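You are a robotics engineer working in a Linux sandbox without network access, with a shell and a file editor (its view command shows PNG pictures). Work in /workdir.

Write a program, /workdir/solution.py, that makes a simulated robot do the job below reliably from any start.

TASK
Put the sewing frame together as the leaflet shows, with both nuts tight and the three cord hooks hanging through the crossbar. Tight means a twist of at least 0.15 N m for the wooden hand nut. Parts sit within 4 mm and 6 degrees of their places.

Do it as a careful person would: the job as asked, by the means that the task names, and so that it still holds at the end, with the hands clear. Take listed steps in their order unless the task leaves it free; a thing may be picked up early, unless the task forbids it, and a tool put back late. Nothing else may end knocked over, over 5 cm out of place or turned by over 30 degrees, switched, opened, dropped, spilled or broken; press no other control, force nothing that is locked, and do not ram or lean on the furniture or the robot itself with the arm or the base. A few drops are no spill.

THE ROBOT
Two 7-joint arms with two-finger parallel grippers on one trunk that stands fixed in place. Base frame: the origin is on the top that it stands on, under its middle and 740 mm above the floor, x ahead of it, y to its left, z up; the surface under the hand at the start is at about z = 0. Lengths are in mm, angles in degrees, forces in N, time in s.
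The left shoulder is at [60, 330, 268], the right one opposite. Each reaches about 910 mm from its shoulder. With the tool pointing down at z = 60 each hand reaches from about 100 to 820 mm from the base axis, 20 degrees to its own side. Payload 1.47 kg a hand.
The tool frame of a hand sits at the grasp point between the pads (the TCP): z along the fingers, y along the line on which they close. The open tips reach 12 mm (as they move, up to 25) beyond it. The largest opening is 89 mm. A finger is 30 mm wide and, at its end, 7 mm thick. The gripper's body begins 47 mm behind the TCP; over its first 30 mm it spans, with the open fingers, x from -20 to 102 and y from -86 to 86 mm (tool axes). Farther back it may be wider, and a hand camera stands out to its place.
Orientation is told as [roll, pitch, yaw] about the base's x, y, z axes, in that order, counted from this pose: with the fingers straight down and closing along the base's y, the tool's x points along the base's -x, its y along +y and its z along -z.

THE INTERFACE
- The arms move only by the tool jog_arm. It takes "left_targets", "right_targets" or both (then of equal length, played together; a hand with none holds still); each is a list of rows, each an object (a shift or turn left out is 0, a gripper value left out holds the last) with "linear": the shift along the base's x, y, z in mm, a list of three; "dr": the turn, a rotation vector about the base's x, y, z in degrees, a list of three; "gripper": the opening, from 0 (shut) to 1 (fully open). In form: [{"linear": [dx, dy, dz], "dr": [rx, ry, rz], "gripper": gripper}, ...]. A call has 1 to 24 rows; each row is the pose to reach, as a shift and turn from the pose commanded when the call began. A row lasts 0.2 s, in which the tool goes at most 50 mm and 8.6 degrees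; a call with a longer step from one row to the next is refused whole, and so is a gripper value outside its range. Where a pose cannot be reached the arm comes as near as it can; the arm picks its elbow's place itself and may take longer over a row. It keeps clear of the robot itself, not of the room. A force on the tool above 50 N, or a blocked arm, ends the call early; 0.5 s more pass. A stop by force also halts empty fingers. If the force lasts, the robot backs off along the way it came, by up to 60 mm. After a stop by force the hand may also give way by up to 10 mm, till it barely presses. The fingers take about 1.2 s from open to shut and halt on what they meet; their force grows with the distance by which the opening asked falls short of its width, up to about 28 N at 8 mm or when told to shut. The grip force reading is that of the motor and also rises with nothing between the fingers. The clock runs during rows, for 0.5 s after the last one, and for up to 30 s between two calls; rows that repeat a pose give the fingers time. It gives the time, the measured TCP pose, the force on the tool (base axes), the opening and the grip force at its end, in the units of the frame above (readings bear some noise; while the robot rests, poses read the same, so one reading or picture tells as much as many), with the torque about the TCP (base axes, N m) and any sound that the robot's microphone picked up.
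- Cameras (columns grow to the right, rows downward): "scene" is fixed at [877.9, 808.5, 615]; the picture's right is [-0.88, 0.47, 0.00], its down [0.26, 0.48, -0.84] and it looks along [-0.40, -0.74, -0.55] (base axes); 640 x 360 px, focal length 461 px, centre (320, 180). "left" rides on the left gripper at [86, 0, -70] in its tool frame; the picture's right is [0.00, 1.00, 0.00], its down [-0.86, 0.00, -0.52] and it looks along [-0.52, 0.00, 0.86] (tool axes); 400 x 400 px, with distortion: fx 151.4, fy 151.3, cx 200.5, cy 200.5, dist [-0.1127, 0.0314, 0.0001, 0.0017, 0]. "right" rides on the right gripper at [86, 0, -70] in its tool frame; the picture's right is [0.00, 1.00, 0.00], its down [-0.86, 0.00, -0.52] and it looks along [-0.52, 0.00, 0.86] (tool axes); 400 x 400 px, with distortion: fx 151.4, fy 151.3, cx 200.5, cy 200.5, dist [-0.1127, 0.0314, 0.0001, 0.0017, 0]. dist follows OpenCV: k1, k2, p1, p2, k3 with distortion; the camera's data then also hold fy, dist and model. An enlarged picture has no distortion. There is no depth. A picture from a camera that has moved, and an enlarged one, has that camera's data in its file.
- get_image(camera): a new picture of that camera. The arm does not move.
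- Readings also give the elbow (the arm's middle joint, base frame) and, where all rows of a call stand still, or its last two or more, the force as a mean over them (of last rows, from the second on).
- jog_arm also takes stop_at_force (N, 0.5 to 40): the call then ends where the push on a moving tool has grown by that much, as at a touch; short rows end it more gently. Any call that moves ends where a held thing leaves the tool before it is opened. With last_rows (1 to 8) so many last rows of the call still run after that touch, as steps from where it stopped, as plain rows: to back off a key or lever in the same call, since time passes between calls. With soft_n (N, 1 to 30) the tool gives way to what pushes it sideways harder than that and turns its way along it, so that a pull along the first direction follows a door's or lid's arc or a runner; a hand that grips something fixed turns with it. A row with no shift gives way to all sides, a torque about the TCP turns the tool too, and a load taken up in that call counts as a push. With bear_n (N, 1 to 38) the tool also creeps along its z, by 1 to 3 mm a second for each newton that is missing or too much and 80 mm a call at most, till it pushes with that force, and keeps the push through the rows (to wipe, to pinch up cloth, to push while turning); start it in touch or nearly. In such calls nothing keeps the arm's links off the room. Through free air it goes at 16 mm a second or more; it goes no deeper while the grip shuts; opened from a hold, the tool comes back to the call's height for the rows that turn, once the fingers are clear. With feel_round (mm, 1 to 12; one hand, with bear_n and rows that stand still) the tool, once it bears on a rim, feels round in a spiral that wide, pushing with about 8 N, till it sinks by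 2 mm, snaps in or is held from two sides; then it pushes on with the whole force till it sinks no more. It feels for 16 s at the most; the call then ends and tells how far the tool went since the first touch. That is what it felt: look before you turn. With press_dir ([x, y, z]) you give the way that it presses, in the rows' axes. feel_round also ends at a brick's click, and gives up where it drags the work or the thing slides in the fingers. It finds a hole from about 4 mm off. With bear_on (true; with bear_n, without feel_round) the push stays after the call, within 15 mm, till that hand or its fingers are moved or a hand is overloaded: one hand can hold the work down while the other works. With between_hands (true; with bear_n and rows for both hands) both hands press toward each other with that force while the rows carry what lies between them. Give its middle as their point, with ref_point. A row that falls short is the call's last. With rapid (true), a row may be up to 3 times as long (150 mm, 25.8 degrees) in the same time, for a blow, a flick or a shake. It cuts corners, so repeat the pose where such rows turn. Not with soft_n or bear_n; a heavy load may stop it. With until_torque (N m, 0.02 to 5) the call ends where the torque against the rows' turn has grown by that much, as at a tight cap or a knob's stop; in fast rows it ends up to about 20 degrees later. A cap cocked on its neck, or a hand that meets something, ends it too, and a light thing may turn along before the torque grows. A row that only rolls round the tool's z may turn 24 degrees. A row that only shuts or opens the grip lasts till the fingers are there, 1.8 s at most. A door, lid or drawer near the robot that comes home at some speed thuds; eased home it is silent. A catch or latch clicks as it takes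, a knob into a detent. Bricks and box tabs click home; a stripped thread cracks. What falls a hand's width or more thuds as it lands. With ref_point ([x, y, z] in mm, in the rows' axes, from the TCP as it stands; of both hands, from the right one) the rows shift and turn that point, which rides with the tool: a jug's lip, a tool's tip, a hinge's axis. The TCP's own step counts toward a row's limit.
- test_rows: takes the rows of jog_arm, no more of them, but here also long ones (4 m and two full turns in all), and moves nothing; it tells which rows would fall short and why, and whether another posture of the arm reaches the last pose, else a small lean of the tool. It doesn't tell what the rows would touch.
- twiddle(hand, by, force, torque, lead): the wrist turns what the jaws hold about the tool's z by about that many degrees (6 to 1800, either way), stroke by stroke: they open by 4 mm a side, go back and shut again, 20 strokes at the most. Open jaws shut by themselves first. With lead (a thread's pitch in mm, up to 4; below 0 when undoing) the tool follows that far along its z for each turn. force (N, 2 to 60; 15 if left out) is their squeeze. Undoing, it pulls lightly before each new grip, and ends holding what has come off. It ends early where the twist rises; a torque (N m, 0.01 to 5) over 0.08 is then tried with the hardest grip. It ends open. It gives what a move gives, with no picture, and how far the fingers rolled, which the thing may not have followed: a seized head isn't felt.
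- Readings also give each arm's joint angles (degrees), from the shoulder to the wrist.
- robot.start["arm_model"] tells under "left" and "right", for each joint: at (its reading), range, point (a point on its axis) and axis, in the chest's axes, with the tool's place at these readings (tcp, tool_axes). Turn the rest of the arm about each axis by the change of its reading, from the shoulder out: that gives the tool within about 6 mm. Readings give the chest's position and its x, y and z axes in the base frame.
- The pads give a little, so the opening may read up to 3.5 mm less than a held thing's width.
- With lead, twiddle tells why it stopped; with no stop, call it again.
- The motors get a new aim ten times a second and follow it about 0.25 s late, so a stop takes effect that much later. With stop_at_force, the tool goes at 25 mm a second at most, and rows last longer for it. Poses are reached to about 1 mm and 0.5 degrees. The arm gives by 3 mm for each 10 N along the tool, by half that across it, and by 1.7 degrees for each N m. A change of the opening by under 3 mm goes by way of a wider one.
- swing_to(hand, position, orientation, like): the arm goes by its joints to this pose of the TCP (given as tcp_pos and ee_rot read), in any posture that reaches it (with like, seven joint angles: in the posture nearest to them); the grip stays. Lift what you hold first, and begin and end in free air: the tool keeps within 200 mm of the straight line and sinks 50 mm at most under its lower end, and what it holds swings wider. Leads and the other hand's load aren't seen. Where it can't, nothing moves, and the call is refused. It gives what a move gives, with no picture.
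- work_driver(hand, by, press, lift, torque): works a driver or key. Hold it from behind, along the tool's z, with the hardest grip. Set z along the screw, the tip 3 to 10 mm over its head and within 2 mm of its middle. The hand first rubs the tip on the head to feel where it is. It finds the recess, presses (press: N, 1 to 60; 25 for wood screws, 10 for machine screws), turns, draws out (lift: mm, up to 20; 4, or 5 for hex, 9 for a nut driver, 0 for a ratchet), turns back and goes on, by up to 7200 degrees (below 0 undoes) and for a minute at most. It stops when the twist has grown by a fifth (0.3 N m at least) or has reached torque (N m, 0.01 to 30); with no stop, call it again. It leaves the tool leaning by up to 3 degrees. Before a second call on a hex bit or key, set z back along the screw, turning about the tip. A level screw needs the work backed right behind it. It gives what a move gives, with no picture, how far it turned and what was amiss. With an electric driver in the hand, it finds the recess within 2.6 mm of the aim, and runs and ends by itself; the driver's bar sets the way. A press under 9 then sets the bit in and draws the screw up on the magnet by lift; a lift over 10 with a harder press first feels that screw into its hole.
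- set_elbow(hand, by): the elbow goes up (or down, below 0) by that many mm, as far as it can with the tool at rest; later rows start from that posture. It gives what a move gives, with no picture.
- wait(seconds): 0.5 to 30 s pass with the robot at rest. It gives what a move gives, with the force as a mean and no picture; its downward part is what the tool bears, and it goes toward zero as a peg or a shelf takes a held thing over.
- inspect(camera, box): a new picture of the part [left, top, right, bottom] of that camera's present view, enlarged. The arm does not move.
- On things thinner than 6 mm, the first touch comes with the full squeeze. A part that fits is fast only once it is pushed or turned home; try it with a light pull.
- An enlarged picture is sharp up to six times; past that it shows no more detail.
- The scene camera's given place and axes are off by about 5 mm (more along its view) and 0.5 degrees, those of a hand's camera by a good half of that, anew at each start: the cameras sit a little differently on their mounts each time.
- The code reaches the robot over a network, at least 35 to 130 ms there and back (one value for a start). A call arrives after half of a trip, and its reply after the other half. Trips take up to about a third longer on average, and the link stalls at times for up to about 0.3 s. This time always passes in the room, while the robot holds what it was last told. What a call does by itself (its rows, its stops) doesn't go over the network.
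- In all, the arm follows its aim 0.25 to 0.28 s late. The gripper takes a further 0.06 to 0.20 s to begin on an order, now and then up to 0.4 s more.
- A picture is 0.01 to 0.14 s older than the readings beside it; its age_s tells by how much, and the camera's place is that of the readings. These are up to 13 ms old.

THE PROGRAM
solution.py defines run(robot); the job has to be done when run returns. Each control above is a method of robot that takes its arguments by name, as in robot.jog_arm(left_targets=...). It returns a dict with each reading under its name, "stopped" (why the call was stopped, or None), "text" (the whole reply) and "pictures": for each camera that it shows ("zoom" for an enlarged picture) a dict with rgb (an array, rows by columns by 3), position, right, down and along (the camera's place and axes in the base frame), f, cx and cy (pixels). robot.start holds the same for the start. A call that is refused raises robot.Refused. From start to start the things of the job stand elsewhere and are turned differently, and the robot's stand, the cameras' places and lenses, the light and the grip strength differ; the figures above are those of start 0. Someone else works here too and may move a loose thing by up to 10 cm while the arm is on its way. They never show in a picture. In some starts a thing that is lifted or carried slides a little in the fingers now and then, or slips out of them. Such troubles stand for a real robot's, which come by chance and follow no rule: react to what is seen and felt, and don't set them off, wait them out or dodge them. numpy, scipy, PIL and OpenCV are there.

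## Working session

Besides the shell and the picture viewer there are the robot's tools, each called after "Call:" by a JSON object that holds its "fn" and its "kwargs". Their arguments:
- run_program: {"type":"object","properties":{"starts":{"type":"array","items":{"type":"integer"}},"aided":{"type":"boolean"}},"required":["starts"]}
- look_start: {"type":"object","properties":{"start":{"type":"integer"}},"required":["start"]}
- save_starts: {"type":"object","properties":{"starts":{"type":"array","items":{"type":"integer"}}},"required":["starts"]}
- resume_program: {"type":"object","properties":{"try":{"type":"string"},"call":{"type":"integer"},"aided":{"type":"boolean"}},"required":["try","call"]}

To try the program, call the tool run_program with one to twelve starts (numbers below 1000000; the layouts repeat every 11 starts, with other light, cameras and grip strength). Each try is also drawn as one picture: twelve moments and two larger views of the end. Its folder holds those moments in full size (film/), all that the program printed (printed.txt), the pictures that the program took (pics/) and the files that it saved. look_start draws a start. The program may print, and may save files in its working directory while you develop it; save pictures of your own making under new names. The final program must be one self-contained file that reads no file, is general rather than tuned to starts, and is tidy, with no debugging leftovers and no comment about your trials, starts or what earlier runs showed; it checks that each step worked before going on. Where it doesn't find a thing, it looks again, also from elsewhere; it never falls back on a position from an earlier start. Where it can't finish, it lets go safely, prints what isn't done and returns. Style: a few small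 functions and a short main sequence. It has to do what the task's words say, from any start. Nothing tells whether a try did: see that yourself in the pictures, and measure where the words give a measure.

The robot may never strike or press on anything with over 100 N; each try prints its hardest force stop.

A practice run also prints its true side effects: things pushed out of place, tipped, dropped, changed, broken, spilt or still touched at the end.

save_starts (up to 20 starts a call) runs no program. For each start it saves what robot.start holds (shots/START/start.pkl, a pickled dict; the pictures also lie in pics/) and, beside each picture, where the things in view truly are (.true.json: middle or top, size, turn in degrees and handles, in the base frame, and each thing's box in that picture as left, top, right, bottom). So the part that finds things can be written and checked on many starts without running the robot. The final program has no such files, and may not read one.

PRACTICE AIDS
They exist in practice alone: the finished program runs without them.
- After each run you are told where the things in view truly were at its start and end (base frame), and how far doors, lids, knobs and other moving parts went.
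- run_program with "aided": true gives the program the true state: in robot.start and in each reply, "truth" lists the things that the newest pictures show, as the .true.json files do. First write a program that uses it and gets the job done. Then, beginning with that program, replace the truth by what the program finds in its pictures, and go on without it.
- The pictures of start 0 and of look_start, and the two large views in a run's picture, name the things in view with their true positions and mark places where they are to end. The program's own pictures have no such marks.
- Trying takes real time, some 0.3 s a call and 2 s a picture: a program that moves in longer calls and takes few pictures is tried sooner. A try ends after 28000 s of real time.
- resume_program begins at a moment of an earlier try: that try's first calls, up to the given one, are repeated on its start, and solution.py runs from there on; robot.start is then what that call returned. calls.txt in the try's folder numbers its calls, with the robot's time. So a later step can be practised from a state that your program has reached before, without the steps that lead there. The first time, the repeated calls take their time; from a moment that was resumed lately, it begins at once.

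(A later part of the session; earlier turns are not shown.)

```bash
cd /workdir; ls; ls dev runs; wc -l dev/p*.py; cat dev/p1_vision.py
```

```text
__pycache__
dev
pics
runs
shots
solution.py
start0
v
dev:
an.py
base.py
e1.py
e2.py
e3.py
e4.py
fit0.py
fixL.npy
lv.py
m1.py
m2.py
mk.sh
p1_vision.py
p2_hand.py
p3_job.py
p9_log.py
sol.py
t1.py
t2.py
t3.py
t4.py
t5.py
t6.py

runs:
002_start0
003_start0
004_start0
005_start0
006_start0
007_start0
007_start1
007_start2
008_start0
008_start1
  402 dev/p1_vision.py
  166 dev/p2_hand.py
  475 dev/p3_job.py
   79 dev/p9_log.py
 1122 total
"""Assemble the sewing frame in the leaflet's order, guided by the hand cameras and by touch.

Lengths are in mm and angles in degrees. A pose is a 4 x 4 matrix. A part's own frame has its
origin in the middle of its underside, z up and y along its length.
"""
from dataclasses import dataclass, field
from itertools import product

import cv2
import numpy as np
from numpy.linalg import inv, norm
from scipy import ndimage, optimize
from scipy.spatial.transform import Rotation

UP = np.array([0.0, 0.0, 1.0])


# ---------------------------------------------------------------- poses

def pose(xyz=(0, 0, 0), yaw=0.0, pitch=0.0, roll=0.0):
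    T = np.eye(4)
    T[:3, :3] = Rotation.from_euler("xyz", [roll, pitch, yaw], degrees=True).as_matrix()
    T[:3, 3] = xyz
    return T


def tool_pose(xyz, yaw, pitch=0.0, roll=0.0):
    """A hand's pose from its readings; the fingers point down when pitch and roll are 0."""
    return pose(xyz, yaw, pitch, roll) @ np.diag([-1.0, 1.0, -1.0, 1.0])


def nudged(T, step):
    """T shifted by step[:3] and turned about its origin by step[3:], both in the outer axes."""
    out = T.copy()
    out[:3, :3] = Rotation.from_rotvec(step[3:], degrees=True).as_matrix() @ T[:3, :3]
    out[:3, 3] += step[:3]
    return out


def step_to(A, B):
    """The step that nudges pose A onto pose B."""
    turn = Rotation.from_matrix(B[:3, :3] @ A[:3, :3].T).as_rotvec(degrees=True)
    return np.r_[B[:3, 3] - A[:3, 3], turn]


def raised(T, height):
    return pose(UP * height) @ T


def placed(T, points):
    return np.asarray(points, float) @ T[:3, :3].T + T[:3, 3]


def yaw_of(T):
    return np.degrees(np.arctan2(-T[0, 1], T[1, 1]))


def wrapped(angle, period=360.0):
    return (angle + period / 2) % period - period / 2


def unit(v):
    return v / np.maximum(norm(v, axis=-1, keepdims=True), 1e-9)


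# ---------------------------------------------------------------- edge models of the parts
# A model has one row for each sample of an edge: point, tangent, the normals of the two faces
# that meet there, and a flag for smooth surfaces, which show an edge only as an outline.

def edge(a, b, face, other, smooth=0, gap=3.0):
    a, b = np.array(a, float), np.array(b, float)
    count = max(1, round(norm(b - a) / gap))
    share = (np.arange(count) + 0.5) / count
    rest = np.r_[unit(b - a), face, other, smooth]
    return np.c_[a + np.outer(share, b - a), np.tile(rest, (count, 1))]


def rectangle(dx, dy, x=0.0, y=0.0):
    return np.array([(1, 1), (-1, 1), (-1, -1), (1, -1)]) * [dx / 2, dy / 2] + [x, y]


def polygon(radius, sides, y=0.0):
    angle = np.arange(sides) * 2 * np.pi / sides
    return radius * np.c_[np.cos(angle), np.sin(angle)] + [0, y]


def circle(radius, y=0.0):
    sides = int(16 + 2 * radius)
    return polygon(radius / np.cos(np.pi / sides), sides, y)


def rim(corners, z, face=UP, gap=3.0):
    """A level outline, between a level face and the walls round it."""
    return np.vstack([edge([*a, z], [*b, z], face, unit(np.r_[b[1] - a[1], a[0] - b[0], 0]), gap=gap)
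                      for a, b in zip(corners, np.roll(corners, -1, axis=0))])


def slab(width, length, z, face=UP):
    """The outline of a long block, with its short ends sampled closely."""
    a, b, c, d = np.c_[rectangle(width, length), np.full(4, z)]
    return np.vstack([edge(p, q, face, unit(np.cross(q - p, UP)), gap=norm(q - p) / count)
                      for p, q, count in [(a, b, 10), (b, c, 30), (c, d, 10), (d, a, 30)]])


def hole(corners, z, gap=2.0):
    rows = rim(corners, z, gap=gap)
    rows[:, 9:12] = UP
    return rows


def ridges(corners, low, high):
    """The upright edges of a prism."""
    walls = rim(corners, 0, gap=np.inf)[:, 9:12]
    return np.vstack([edge([*c, low], [*c, high], walls[i - 1], walls[i]) for i, c in enumerate(corners)])


def flanks(corners, height):
    """The lower and upright edges of a prism."""
    return [rim(corners, 0, -UP, gap=5), ridges(corners, 0, height)]


def tube(a, b, radius, gap=3.0):
    """A round rod whose axis is square to x."""
    side = np.cross(unit(np.subtract(b, a, dtype=float)), [1, 0, 0])
    ring = [c * np.array([1, 0, 0]) + s * side for c, s in polygon(1, 72)]
    return np.vstack([edge(a + radius * ring[i - 1], b + radius * ring[i - 1], ring[i - 2] + ring[i - 1],
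                           ring[i - 1] + ring[i], 1, gap) for i in range(len(ring))])


def box(size):
    return np.array(list(product((-0.5, 0.5), (-0.5, 0.5), (0, 1)))) * size


# Colours, as ranges of hue (degrees) and of chroma.
WOOD, BROWN, RED = ((24, 58), (15, 255)), ((5, 62), (8, 110)), ((-10, 23), (25, 255))
BLACK, BRASS = ((-180, 80), (0, 48)), ((34, 66), (25, 255))


@dataclass(eq=False)
class Kind:
    name: str
    size: tuple             # the box round it
    rest: float             # height of its underside where it is laid out
    period: float           # turn after which it looks the same from above, 0 if round
    top: np.ndarray         # level edges that are seen from above
    tint: tuple             # its colour ...
    probes: list            # ... at these points
    sides: list = field(default_factory=list)       # further edges
    hidden: list = field(default_factory=list)      # edges that show once it is out of its holder
    details: list = field(default_factory=list)     # groups of points that deserve a close look
    least: float = 0.5      # the lowest score in a search that is worth a closer fit
    solid: list = None      # boxes inside it, which hide what lies behind

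    def __post_init__(self):
        self.solid = self.solid or [box(np.subtract(self.size, 3)) + 1.5 * UP]
        self.edges = np.vstack([self.top, *self.sides])


BOARD_TOP, BED_TOP = 12.0, 36.0
ROW_X, POST_Y, SLOT_Y = 35.0, 112.0, 50.0       # the bed's row of holes, the crossbar's slots
GROOVE_DEPTH, TENON, SHOULDER, POST_LENGTH, PITCH = 9.0, 28.0, 163.5, 210.0, 3.0
COLLAR_HEIGHT, BAR_HEIGHT, NUT_HEIGHT, HOOK_DROP, HOOK_LENGTH = 11.0, 14.0, 16.0, 49.0, 61.0
HEXAGON = polygon(33.9 / np.sqrt(3), 6)
TENON_CORNERS = np.array([placed(pose(yaw=turn), (8, y, 0))[:2] for turn in range(0, 360, 90) for y in (-6.8, 6.8)])
HOOK_WIRE = np.array([(0, y, z) for y, z in [(0, 49), (0, 18), (4.6, 13.4), (6.5, 8.6), (4.6, 3.8), (0, 1.8),
                                             (-4.6, 3.8), (-6.5, 8.6)]])
POST_TIP = np.vstack([rim(circle(3.5), POST_LENGTH, gap=1.5), tube((0, 0, 190), (0, 0, 204), 5.7, 1.5)])

BED = Kind("frame bed", (130, 274, BED_TOP), BOARD_TOP, 360,
           np.vstack([rim(rectangle(130, 274), BED_TOP, gap=6),
                      hole(rectangle(12.9, 159.2, ROW_X), BED_TOP, gap=5),
                      *[hole(rectangle(16.4, 16.4, ROW_X, y), BED_TOP) for y in (-POST_Y, POST_Y)]]),
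           WOOD, [(x, y, BED_TOP) for x in (-40, 0) for y in (-100, 0, 100)],
           [rim(rectangle(130, 274), 0, -UP, gap=12)], least=0.35)
RACK = Kind("hook rack", (30, 150, 64), BOARD_TOP, 180, slab(30, 150, 64),
            BROWN, [(0, y, 64) for y in (-68, -22, 22, 68)])
STAND = Kind("stand", (44, 140, 32), BOARD_TOP, 180, slab(44, 140, 32),
             BROWN, [(x, y, 32) for x in (-15, 15) for y in (-62, 0, 62)])
STRIP = Kind("fence strip", (12, 158, 22), BOARD_TOP, 180, slab(11.7, 157.4, 22),
             BROWN, [(0, y, 22) for y in (-70, -35, 0, 35, 70)],
             [slab(11.7, 157.4, 0, -UP), ridges(rectangle(11.7, 157.4), 0, 22)])
POST = Kind("upright", (28, 28, POST_LENGTH), 16.0, 0,
            np.vstack([rim(circle(3.5), POST_LENGTH), rim(circle(12), SHOULDER), rim(circle(14), TENON + 6)]),
            WOOD, [(0, 0, z) for z in (50, 80, 110, 140, 170, 200)],
            [tube((0, 0, 45), (0, 0, 145), 9.5, 5), tube((0, 0, 168), (0, 0, 203), 5.7),
             rim(circle(14), TENON, -UP), rim(circle(12), SHOULDER - 4, -UP), rim(circle(6), POST_LENGTH - 6)],
            hidden=[rim(TENON_CORNERS, 1.1, -UP, gap=0.8), ridges(TENON_CORNERS, 2, 14)],
            details=[box((28, 28, 35)), box((24, 24, 20)) + UP * 155], least=0.25,
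            solid=[box((13.4, 13.4, 130)) + UP * 33, box((19.5, 19.5, 4)) + UP * TENON])
COLLAR = Kind("collar", (36, 36, COLLAR_HEIGHT), BOARD_TOP, 0,
              np.vstack([rim(circle(18), COLLAR_HEIGHT), hole(circle(6.5), COLLAR_HEIGHT)]),
              BLACK, [(*p, COLLAR_HEIGHT) for p in polygon(12, 6)], [rim(circle(18), 0, -UP)], least=0.4,
              solid=[box((25, 25, 9)) + UP])
BAR = Kind("crossbar", (26, 262, BAR_HEIGHT), 20.0, 180,
           np.vstack([rim(rectangle(26, 262), BAR_HEIGHT, gap=5),
                      *[hole(circle(6.65, y), BAR_HEIGHT) for y in (-POST_Y, POST_Y)],
                      *[hole(rectangle(6.6, 22.4, 0, y), BAR_HEIGHT, 2.5) for y in (-SLOT_Y, 0, SLOT_Y)]]),
           WOOD, [(0, y, BAR_HEIGHT) for y in (-125, -80, -25, 25, 80, 125)],
           flanks(rectangle(26, 262), BAR_HEIGHT), least=0.35)
NUT = Kind("hand nut", (39, 34, NUT_HEIGHT), BOARD_TOP, 60,
           np.vstack([rim(HEXAGON, NUT_HEIGHT, gap=2.5), hole(circle(6.3), NUT_HEIGHT)]),
           RED, [(*p, NUT_HEIGHT) for p in polygon(12, 6)],
           flanks(HEXAGON, NUT_HEIGHT), least=0.35, solid=[box((24, 24, 14)) + UP])
HOOK = Kind("cord hook", (20, 20, HOOK_LENGTH), 27.0, 0, rim(circle(9.8), HOOK_LENGTH),
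            BRASS, [(*p, HOOK_LENGTH) for p in polygon(6, 6)],
            [rim(circle(9.8), HOOK_DROP, -UP), tube((0, 0, HOOK_DROP), (0, 0, HOOK_LENGTH), 10, 2)],
            hidden=[tube(a, b, 1.8, 1.5) for a, b in zip(HOOK_WIRE, HOOK_WIRE[1:])], least=0.4,
            solid=[box((13, 13, 10)) + UP * 50])


# ---------------------------------------------------------------- seeing

class View:
    """A picture. `mount` is the camera's error: a step in its own axes."""

    def __init__(self, picture, mount):
        self.picture, self.mount, self.told = picture, mount, camera_pose(picture)
        self.rgb = picture["rgb"].astype(np.float32)
        self.solids = []    # poses and boxes of what is in the way
        self.own = []       # boxes inside the part that is looked at

    def camera(self):
        return self.told @ nudged(np.eye(4), self.mount)

    def project(self, points):
        p, local = self.picture, placed(inv(self.camera()), points)
        xy = local[..., :2] / np.maximum(local[..., 2:], 1.0)
        return lens(p, xy) - 0.5

    def scale(self, point):
        """Pixels for each mm at this point."""
        return self.picture["f"] / max(placed(inv(self.camera()), point)[2], 20.0)

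    def shows(self, points, solids=()):
        """Which points lie in the picture with nothing known in front of them."""
        uv, eye = self.project(points), self.camera()[:3, 3]
        inside = np.all((uv > 3) & (uv < np.array(self.rgb.shape[1::-1]) - 4), axis=-1)
        for T, corners in [*self.solids, *solids]:
            start = placed(inv(T), eye)
            ray = placed(inv(T), np.asarray(points)[inside]) - start + 1e-6
            a, b = (corners[0] - start) / ray, (corners[-1] - start) / ray
            enter, leave = np.minimum(a, b).max(axis=-1), np.maximum(a, b).min(axis=-1)
            inside[inside] = ~((enter < leave) & (enter < 1) & (leave > 0))
        return inside

    def visible(self, edges, T):
        """The rows of a model that can be seen with the part at pose T."""
        ray = placed(inv(T), self.camera()[:3, 3]) - edges[:, :3]
        one, two = (ray * edges[:, 6:9]).sum(axis=1) > 0, (ray * edges[:, 9:12]).sum(axis=1) > 0
        edges = edges[np.where(edges[:, 12] > 0, one != two, one | two)]
        return edges[self.shows(placed(T, edges[:, :3]), [(T, corners) for corners in self.own])]

    def sample(self, uv, image=None):
        """Values of the picture, or of a map of it, at these pixels."""
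        image = self.rgb if image is None else image
        flat = uv.reshape(-1, 2).astype(np.float32)
        grid = np.pad(flat, ((0, -len(flat) % 512 or 512), (0, 0))).reshape(-1, 512, 2)
        values = cv2.remap(image, grid, None, cv2.INTER_LINEAR, borderMode=cv2.BORDER_REPLICATE)
        return values.reshape(-1, image.shape[2])[:len(flat)].reshape(*uv.shape[:-1], -1)


def camera_pose(picture):
    T = pose(picture["position"])
    T[:3, :3] = Rotation.from_matrix(np.c_[picture["right"], picture["down"], picture["along"]]).as_matrix()
    return T


def lens(picture, xy):
    """Pixels for directions x / z, y / z in a camera's axes."""
    if picture.get("dist") is not None:
        k1, k2, p1, p2, k3 = picture["dist"]
        x, y = xy[..., :1], xy[..., 1:]
        r2 = x * x + y * y
        skew = np.concatenate([2 * p1 * x * y + p2 * (r2 + 2 * x * x), p1 * (r2 + 2 * y * y) + 2 * p2 * x * y], -1)
        xy = xy * (1 + r2 * (k1 + r2 * (k2 + r2 * k3))) + skew
    return xy * picture["f"] + [picture["cx"], picture["cy"]]


def edge_field(rgb, blur):
    """Each pixel's edge direction as a doubled angle, of length near 1 on any clear edge."""
    image = cv2.GaussianBlur(np.log(rgb + 15), (0, 0), blur)
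    gx, gy = [cv2.Sobel(image, cv2.CV_32F, dx, 1 - dx) * (blur / 8) for dx in (1, 0)]
    xx, yy, xy = (gx * gx).sum(axis=2), (gy * gy).sum(axis=2), (gx * gy).sum(axis=2)
    return np.dstack([yy - xx, -2 * xy]) / (xx + yy + 0.05 ** 2)[..., None]


def doubled(direction):
    x, y = np.moveaxis(unit(direction), -1, 0)
    return np.stack([x * x - y * y, 2 * x * y], axis=-1)


def trace(view, edges, T, reach):
    """Follow a model's visible edges in the picture, up to `reach` mm from where they are expected.

    Gives the model's points, the pixels found, the normals there and which points showed an edge.
    """
    edges = view.visible(edges, T)
    points = edges[:, :3]
    if not len(points):
        return points, np.zeros((0, 2)), np.zeros((0, 2)), np.zeros(0, bool)
    uv = view.project(placed(T, points))
    along = unit(view.project(placed(T, points + 0.1 * edges[:, 3:6])) - uv)
    across = along[:, ::-1] * [-1, 1]
    band = max(reach * view.scale(placed(T, points.mean(axis=0))), 1.5)
    offsets = np.arange(-band - 3, band + 3.01, 0.25)
    line = uv[:, None] + offsets[:, None] * across[:, None]
    profile = np.mean([view.sample(line + k * along[:, None]) for k in (-1.5, 0, 1.5)], axis=0)
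    slope = norm(ndimage.gaussian_filter1d(profile, 3.5, axis=1, order=1), axis=2) * 4
    strength = slope / (2.0 + 0.015 * profile.mean(axis=2))
    peak = (slope == ndimage.maximum_filter1d(slope, 7, axis=1)) & (abs(offsets) <= band) & (strength > 0.8)
    merit = peak * strength / (strength + 3) * np.exp(-(offsets / band) ** 2)
    return points, uv + offsets[merit.argmax(axis=1), None] * across, across, merit.max(axis=1) > 0


def misses(view, T, traced):
    points, found, across, seen = traced
    return ((view.project(placed(T, points[seen])) - found[seen]) * across[seen]).sum(axis=1)


def agreement(views, edges, T):
    """The share of a model's visible edges that the pictures bear out."""
    seen = np.concatenate([trace(view, edges, T, 0.4)[3] for view in views])
    return seen.sum() / max(len(seen), 15)


def refine(views, edges, T, spread, reaches=(2.5, 1.2, 0.6, 0.4), axes=np.eye(4)):
    """Fit a model's pose to the pictures; `spread` is how far each step in `axes` may plausibly go."""
    spread, start = np.array(spread, float), inv(axes) @ T
    free, step = spread > 0, np.zeros(6)

    def moved(values):
        step[free] = values
        return axes @ nudged(start, step)

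    def errors(values):
        at = moved(values)
        return np.concatenate([misses(view, at, t) for view, t in zip(views, traces)] + [3 * values / spread[free]])

    for reach in reaches:
        traces = [trace(view, edges, T, reach) for view in views]
        T = moved(optimize.least_squares(errors, step[free], loss="soft_l1", f_scale=0.5, max_nfev=12).x)
    return T


def match(views, edges, poses, blur):
    """How well a model's edges, blurred by so many mm, lie along the pictures' at each of some nearby poses."""
    poses, total, count = np.array(poses), np.zeros(len(poses)), 0
    middle = poses[len(poses) // 2]
    for view in views:
        rows = view.visible(edges, middle)
        if not len(rows):
            continue
        rows = rows[::len(rows) // 150 + 1]
        strokes = edge_field(view.rgb, max(1.0, blur * view.scale(placed(middle, rows[:, :3].mean(axis=0)))))
        uv, ahead = [view.project(np.einsum("nij,kj->nki", poses[:, :3, :3], p) + poses[:, None, :3, 3])
                     for p in (rows[:, :3], rows[:, :3] + 0.1 * rows[:, 3:6])]
        total += (view.sample(uv, strokes) * doubled(ahead - uv)).sum(axis=(1, 2))
        count += len(rows)
    return total / max(count, 15)


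def best_of(views, edges, poses, blur=1.0):
    scores = match(views, edges, poses, blur)
    return poses[np.argmax(scores) if scores.any() else len(poses) // 2]


def has_tint(view, kind, T):
    points = placed(T, kind.probes)
    rgb = view.sample(view.project(points))[view.shows(points)]
    (low, high), (pale, vivid) = kind.tint
    chroma = np.ptp(rgb, axis=1)
    hue = np.degrees(np.arctan2(np.sqrt(3) * (rgb[:, 1] - rgb[:, 2]), rgb @ (2, -1, -1))) * (chroma > 7)
    return len(rgb) > 1 and np.mean((low <= hue) & (hue <= high) & (pale <= chroma) & (chroma <= vivid)) >= 0.5


def sweep(view, kind, z, centre, half, cell=1.5):
    """Likely poses of a kind of part, standing level at height z within a square, the best first."""
    ticks = np.arange(-half, half + cell, cell)
    xs, ys = np.meshgrid(centre[0] + ticks, centre[1] + ticks)
    fields = {}
    for level in np.unique(kind.top[:, 2]):
        points = np.dstack([xs, ys, np.full_like(xs, z + level)])
        smooth = cv2.GaussianBlur(view.rgb, (0, 0), max(0.3, 0.4 * cell * view.scale([*centre[:2], z + level])))
        fields[level] = edge_field(view.sample(view.project(points), smooth), 0.9) * view.shows(points)[..., None]
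    radius = int(norm(kind.top[:, :2], axis=1).max() / cell) + 2
    turns = np.arange(0, kind.period, 120 / radius) if kind.period else [0.0]
    best, best_turn = np.full(xs.shape, -1.0), np.zeros(xs.shape)
    for turn in turns:
        score = 0.0
        for level, strokes in fields.items():
            rows, spin = kind.top[kind.top[:, 2] == level], pose(yaw=turn)
            column, row = np.round(placed(spin, rows[:, :3])[:, :2] / cell + radius).astype(int).T
            stamp = np.zeros((2 * radius + 1, 2 * radius + 1, 2), np.float32)
            np.add.at(stamp, (row, column), doubled(placed(spin, rows[:, 3:6])[:, :2]) / len(kind.top))
            for c in (0, 1):
                score = score + cv2.filter2D(strokes[..., c].copy(), -1, stamp[..., c].copy(),
                                             borderType=cv2.BORDER_CONSTANT)
        best_turn[score > best] = turn
        best = np.maximum(best, score)
    peaks = np.argwhere((best == ndimage.maximum_filter(best, 9)) & (best > 0.25))
    peaks = sorted(map(tuple, peaks), key=lambda at: -best[at])
    return [(best[at], pose([xs[at], ys[at], z], best_turn[at])) for at in peaks[:25]]
```

```bash
cd /workdir; cat dev/p2_hand.py; cat dev/p9_log.py; cat dev/mk.sh
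```

```text
# ---------------------------------------------------------------- the hands

FULL_OPENING, TIP = 89.0, 25.0      # the fingertips reach up to TIP beyond the tool's origin
ARM_SPAN = 640.0                    # from the shoulder to the wrist, with the elbow a little bent


class Trouble(Exception):
    """A step went wrong; it may be tried again."""


def enlarge(robot, camera, wide, points, margin):
    """A new picture of the part of a camera's wide view that holds these points."""
    uv, size = wide.project(np.array(points)), np.array(wide.rgb.shape[1::-1])
    half = np.ptp(uv, axis=0) / 2 + margin * wide.scale(np.mean(points, axis=0))
    half = size * np.clip((half / size).max(), 0.06, 0.5)
    middle = np.clip((uv.min(axis=0) + uv.max(axis=0)) / 2, half, size - half)
    frame = [int(v) for v in (*(middle - half), *(middle + half))]
    return View(robot.inspect(camera=camera, box=frame)["pictures"]["zoom"], wide.mount)


class Overlook:
    """The fixed camera, which sees held parts from the side."""

    def __init__(self, robot):
        self.robot, self.wide = robot, View(robot.start["pictures"]["scene"], np.zeros(6))

    def look(self, points, margin=10.0):
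        return enlarge(self.robot, "scene", self.wide, points, margin)

    def align(self, seen, true):
        """Correct the camera's pose, given where something appears to be and where it is."""
        wide = self.wide
        wide.mount[:] = step_to(np.eye(4), inv(wide.told) @ true @ inv(seen) @ wide.camera())


class Hand:
    """One arm with its camera. Its pose is taken from the camera's, which reads more truly."""

    def __init__(self, robot, side):
        self.robot, self.side, self.sign = robot, side, 1 if side == "left" else -1
        self.reply, self.mount, self.bias = robot.start, np.zeros(6), np.zeros(6)
        self.optics = robot.start["pictures"][side]
        self.carriers = [inv(self.reading()) @ camera_pose(self.optics)]
        self.aim = self.reading()
        self.part = self.grasp = None       # what it holds, and that part's pose in the tool's frame
        self.hold_width = 0.0

    def __getitem__(self, name):
        return self.reply[f"{self.side}_{name}"]

    def call(self, control, **arguments):
        self.reply = getattr(self.robot, control)(**arguments)
        return self.reply["stopped"]

    def reading(self):
        return tool_pose(self["tcp_pos"], *self["ee_rot"][::-1])

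    def pose(self):
        return nudged(self.reading(), self.bias)

    def carrier(self):
        """The camera's told pose in the tool's frame."""
        return nudged(self.carriers[0], np.mean([step_to(self.carriers[0], c) for c in self.carriers], axis=0))

    def solids(self):
        """Boxes that stand for the fingers, their links and the gripper's body."""
        half = self["width"] / 2
        boxes = [box((30, 14, 50)) + (0, s * (half + 7), -25) for s in (-1, 1)]
        boxes += [box((40, 41, 35)) + (0, s * (half + 24.5), -47) for s in (-1, 1)]
        return [(self.pose(), corners) for corners in [*boxes, box((70, 130, 250)) - UP * 304]]

    def look(self, points, margin=10.0):
        """An enlarged picture of these points and a margin round them."""
        wide = View(self.optics, self.mount)
        wide.told = self.pose() @ self.carrier()
        view = enlarge(self.robot, self.side, wide, points, margin)
        self.bias = step_to(self.reading(), view.told @ inv(self.carrier()))
        view.solids = self.solids()
        return view

    def reach(self, xyz):
        """How far the wrist is from the shoulder with the fingers pointing down at xyz."""
        return np.hypot(np.hypot(xyz[0] - 60, xyz[1] - 330 * self.sign) - 76, xyz[2] - 21)

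    def swing(self, xyz):
        """Go by the joints to the elbow-up posture, camera on the far side, shoulder turned from the leaflet."""
        bearing = np.degrees(np.arctan2(330 - xyz[1] * self.sign, xyz[0] - 60))
        self.call("swing_to", hand=self.side, position=[float(v) for v in xyz], orientation=[0, 0, 180],
                  like=[bearing + 30, -25, -25, 120, -10, 85, bearing])
        self.aim = self.pose()

    def follow(self, poses, pace=30.0, opening=None, **options):
        """Move through poses at so many mm a row; tells why it stopped early, if it did."""
        rows, last = [], self.aim
        for T in poses:
            step = step_to(last, T)
            count = int(max(norm(step[:3]) / pace, norm(step[3:]) / 7.5)) + 1
            rows += [nudged(last, step * (i + 1) / count) for i in range(count)]
            last = T
        rows.append(last)
        grip = {} if opening is None else {"gripper": min(opening / FULL_OPENING, 1.0)}
        for first in range(0, len(rows), 24):
            steps = [step_to(self.aim, T).round(3) for T in rows[first:first + 24]]
            targets = [{"linear": s[:3].tolist(), "dr": s[3:].tolist(), **grip} for s in steps]
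            stopped = self.call("jog_arm", **{f"{self.side}_targets": targets}, **options)
            if stopped:
                way = unit(steps[-1][:3])
                gone = step_to(self.aim, self.pose())
                self.aim = nudged(self.aim, np.r_[way * (way @ gone[:3]), 0, 0, 0] if "stop_at_force" in options else gone)
                return stopped
            self.aim = rows[first:first + 24][-1]
        return None

    def go(self, *poses, **options):
        """Move through free air."""
        stopped = self.follow(poses, **options)
        self.check_hold()
        off = step_to(self.aim, self.pose())
        if stopped or norm(off[:3]) > 8:
            self.aim = self.pose()
            raise Trouble(f"the {self.side} hand did not get there: {stopped}")
        self.aim = nudged(self.aim, off * [0.3, 0.3, 0.3, 0, 0, 0])

    def shift(self, by, **options):
        self.go(pose(by) @ self.aim, **options)

    def press(self, by, force, pace=2.0):
        """Move gently until the push has grown by `force`; tells whether it met something."""
        stopped = self.follow([pose(by) @ self.aim], pace, stop_at_force=force)
        self.check_hold()
        return stopped is not None

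    def steer(self, point, goal, within=0.35):
        """Bring a point of the tool's frame over a goal as closely as the arm's small steps allow."""
        for gain in (1.0, 0.7, 0.6, 0.6, 0.6):
            miss = goal - placed(self.pose(), point)
            if norm(miss[:2]) < within and abs(miss[2]) < 1.5:
                return
            self.follow([pose(gain * miss) @ self.aim])
            self.check_hold()

    def set_fingers(self, opening):
        self.call("jog_arm", **{f"{self.side}_targets": [{"gripper": min(opening / FULL_OPENING, 1.0)}]})

    def check_hold(self):
        if self.part and self["width"] < self.hold_width - 4:
            part, self.part = self.part, None
            part.pose, part.lost = self.pose() @ self.grasp, True
            raise Trouble(f"the {part.kind.name} slipped out of the fingers")

    def let_go(self):
        self.part = None
        self.set_fingers(self["width"] + 16)

    def outline(self, opening=None):
        """Points on the underside of the hand and of what it holds, in the tool's frame."""
        half = (self["width"] if opening is None else opening) / 2
        points = [(x, s * y, z) for s in (-1, 1) for xs, y, z in
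                  [((-15, 0, 15), half, TIP), ((-15, 0, 15), half + 9, TIP), ((-15, 15), half + 18, 5),
                   ((-18, 18), half + 42, -22), ((-35, 0, 35), 20, -47), ((-35, 0, 35), 50, -47),
                   ((55, 80, 102), 20, -50), ((-60, -85), 22, -70)] for x in xs]
        if self.part:
            points += list(placed(self.grasp, self.part.filling()))
        return np.array(points, float)


# ======== development logging
import pickle, traceback, time as _time
_L = dict(views=[], fits=[], calls=[], notes=[])
_S = dict(t=0.0, n=0)
np.set_printoptions(precision=1, suppress=True, linewidth=220)
_out = open("trace.txt", "w")
def _p(*a):
    print(f"{_S['t']:6.1f} c{_S['n']} v{len(_L['views'])}", *a, file=_out, flush=True)
def _d(T):
    e = Rotation.from_matrix(T[:3, :3]).as_euler("xyz", degrees=True)
    return f"{T[:3, 3]} rpy{e}"
class _Robot:
    def __init__(s, r): s._r = r; s.start = r.start; s.Refused = r.Refused
    def __getattr__(s, name):
        def f(**k):
            try: r = getattr(s._r, name)(**k)
            except Exception as e:
                _p("REFUSED", name, str(e)[:300]); raise
            _S['n'] += 1; _S['t'] = r.get('time', _S['t']); _S['truth'] = r.get('truth')
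            if name not in ('inspect', 'get_image'):
                h = k.get('hand') or ('left' if 'left_targets' in k else 'right')
                _L['calls'].append((name, k, {a: b for a, b in r.items() if a != 'pictures'}))
                extra = {a: b for a, b in r.items() if not a.startswith(('left', 'right', 'chest', 'stopped in')) and a not in ('text', 'time', 'pictures', 'stopped', 'truth')}
                if r.get('stopped') or extra or name not in ('jog_arm', 'swing_to'):
                    _p('   .', name[:3], h[0], [b for a, b in k.items() if 'targets' not in a and a not in ('hand', 'like', 'orientation')], r[h + '_tcp_pos'], 'F', r[h + '_contact_force'], *(('T', r[h + '_torque'], 'w', r[h + '_width']) if name != 'jog_arm' else ()), '' if 'as much as was asked' in str(r.get('stopped')) else str(r.get('stopped'))[:200], extra or '')
            return r
        return f
def _wrap(owner, name, after=None, before=None):
    get = (lambda: globals()[name]) if owner is None else (lambda: getattr(owner, name))
    f = get()
    def g(*a, **k):
        if before: before(*a, **k)
        r = f(*a, **k)
        if after: after(r, *a, **k)
        return r
    if owner is None: globals()[name] = g
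    else: setattr(owner, name, g)
_V = []
def _view(v, robot, side, *a, **k):
    _V.append(v)
    hand = next((h for h in _S['bench'].hands if h.side == side), None)
    _L['views'].append(dict(meta={a: b for a, b in v.picture.items() if a != 'rgb'}, jpg=cv2.imencode('.jpg', v.picture['rgb'][..., ::-1], [1, 97])[1], tool=hand and v.told @ inv(hand.carrier()), truth=_S.get('truth'),
        held=(hand.part.kind.name, hand.grasp.copy()) if hand and hand.part else None, side=side, mount=v.mount.copy(), t=_S['t']))
_wrap(None, 'enlarge', _view)
_wrap(Bench, '__init__', None, lambda b, r: _S.update(bench=b))
def _solids(v, *a): _L['views'][-1].update(solids=v.solids, own=v.own); _V[:] = []
_wrap(Bench, 'look', _solids)
def _mark(*a, **k): _S['v0'] = len(_L['views'])
def _fit(tag, kind, T):
    _L['fits'].append((tag, kind, T.copy(), list(range(_S['v0'], len(_L['views'])))))
def _truth(part, T):
    c = placed(T, UP * part.kind.size[2] / 2)
    t = [x for x in _S.get('truth') or [] if x['name'].endswith(part.kind.name)]
    if not t: return ''
    t = min(t, key=lambda x: norm(np.array(x['centre']) - c))
    return f"TRUE-est {np.array(t['centre']) - c} yaw {t['yaw'] - 90} tilt {t.get('tilt')}"
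def _sight(r, b, hand, part, within, *a):
    _p('sight' if r else 'MISS', hand.side[0], part.kind.name, within, part.pose[:3, 3], round(yaw_of(part.pose), 1)); _fit('sight' if r else 'MISS', part.kind.name, part.pose)
_wrap(Bench, 'sight', _sight, _mark)
_wrap(Bench, 'calibrate', lambda r, b, h: _p('mount', h.side, h.mount.round(2).tolist(), _d(b.bed.pose)))
_wrap(Bench, 'calibrate_scene', lambda r, b: (_p('mount scene', r, b.scene.wide.mount.round(2).tolist()), _fit('cal', 'frame bed', b.bed.pose)), _mark)
def _mg(r, b, h, *a, **k):
    d = step_to(_S['g0'], h.grasp)
    _p('grasp' if not k else 'inplace', h.part.kind.name, round(r, 2), 'moved', d, 'w', h['width'], 'yaw', round(yaw_of(h.part.pose), 1), _truth(h.part, h.part.pose)); _fit('grasp', h.part.kind.name, h.part.pose)
_wrap(None, 'measure_grasp', _mg, lambda b, h, *a, **k: (_mark(), _S.update(g0=h.grasp.copy())))
_wrap(None, 'lower', lambda r, b, h, g, *a: _p('lowered', r, round(height_over(h, g), 1)))
_wrap(None, 'post_tip', lambda r, b, h, y: (_p('tip', y, 'lean', r - placed(b.bed.pose, (ROW_X, y, POST_TOP))), _fit('tip', 'tip', pose(r - UP * POST_LENGTH))), _mark)
_wrap(None, 'seat_error', lambda r, b, h, p: (_p('seat', p.kind.name, round(r[0], 2), step_to(planned(b, p), r[1]), _truth(p.part, r[1])), _fit('seat', p.kind.name, r[1])), _mark)
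_wrap(None, 'assemble', None, lambda b, p: _p('====', p.kind.name, p.y))
_wrap(Trouble, '__init__', None, lambda s, *a: _p('TROUBLE', *a))
_run = run
def run(robot):
    t0 = _time.process_time()
    try: _run(_Robot(robot))
    except Exception: _p(traceback.format_exc()); print(traceback.format_exc()[-100:])
    _p('end cpu', _time.process_time() - t0); print('end', _S['t'])
    pickle.dump(_L, open('log.pkl', 'wb'))
cd /workdir/dev; cat p1_vision.py p2_hand.py p3_job.py > sol.py; cat sol.py p9_log.py > ../solution.py; python -m pyflakes sol.py 2>/dev/null || python -m py_compile ../solution.py
```

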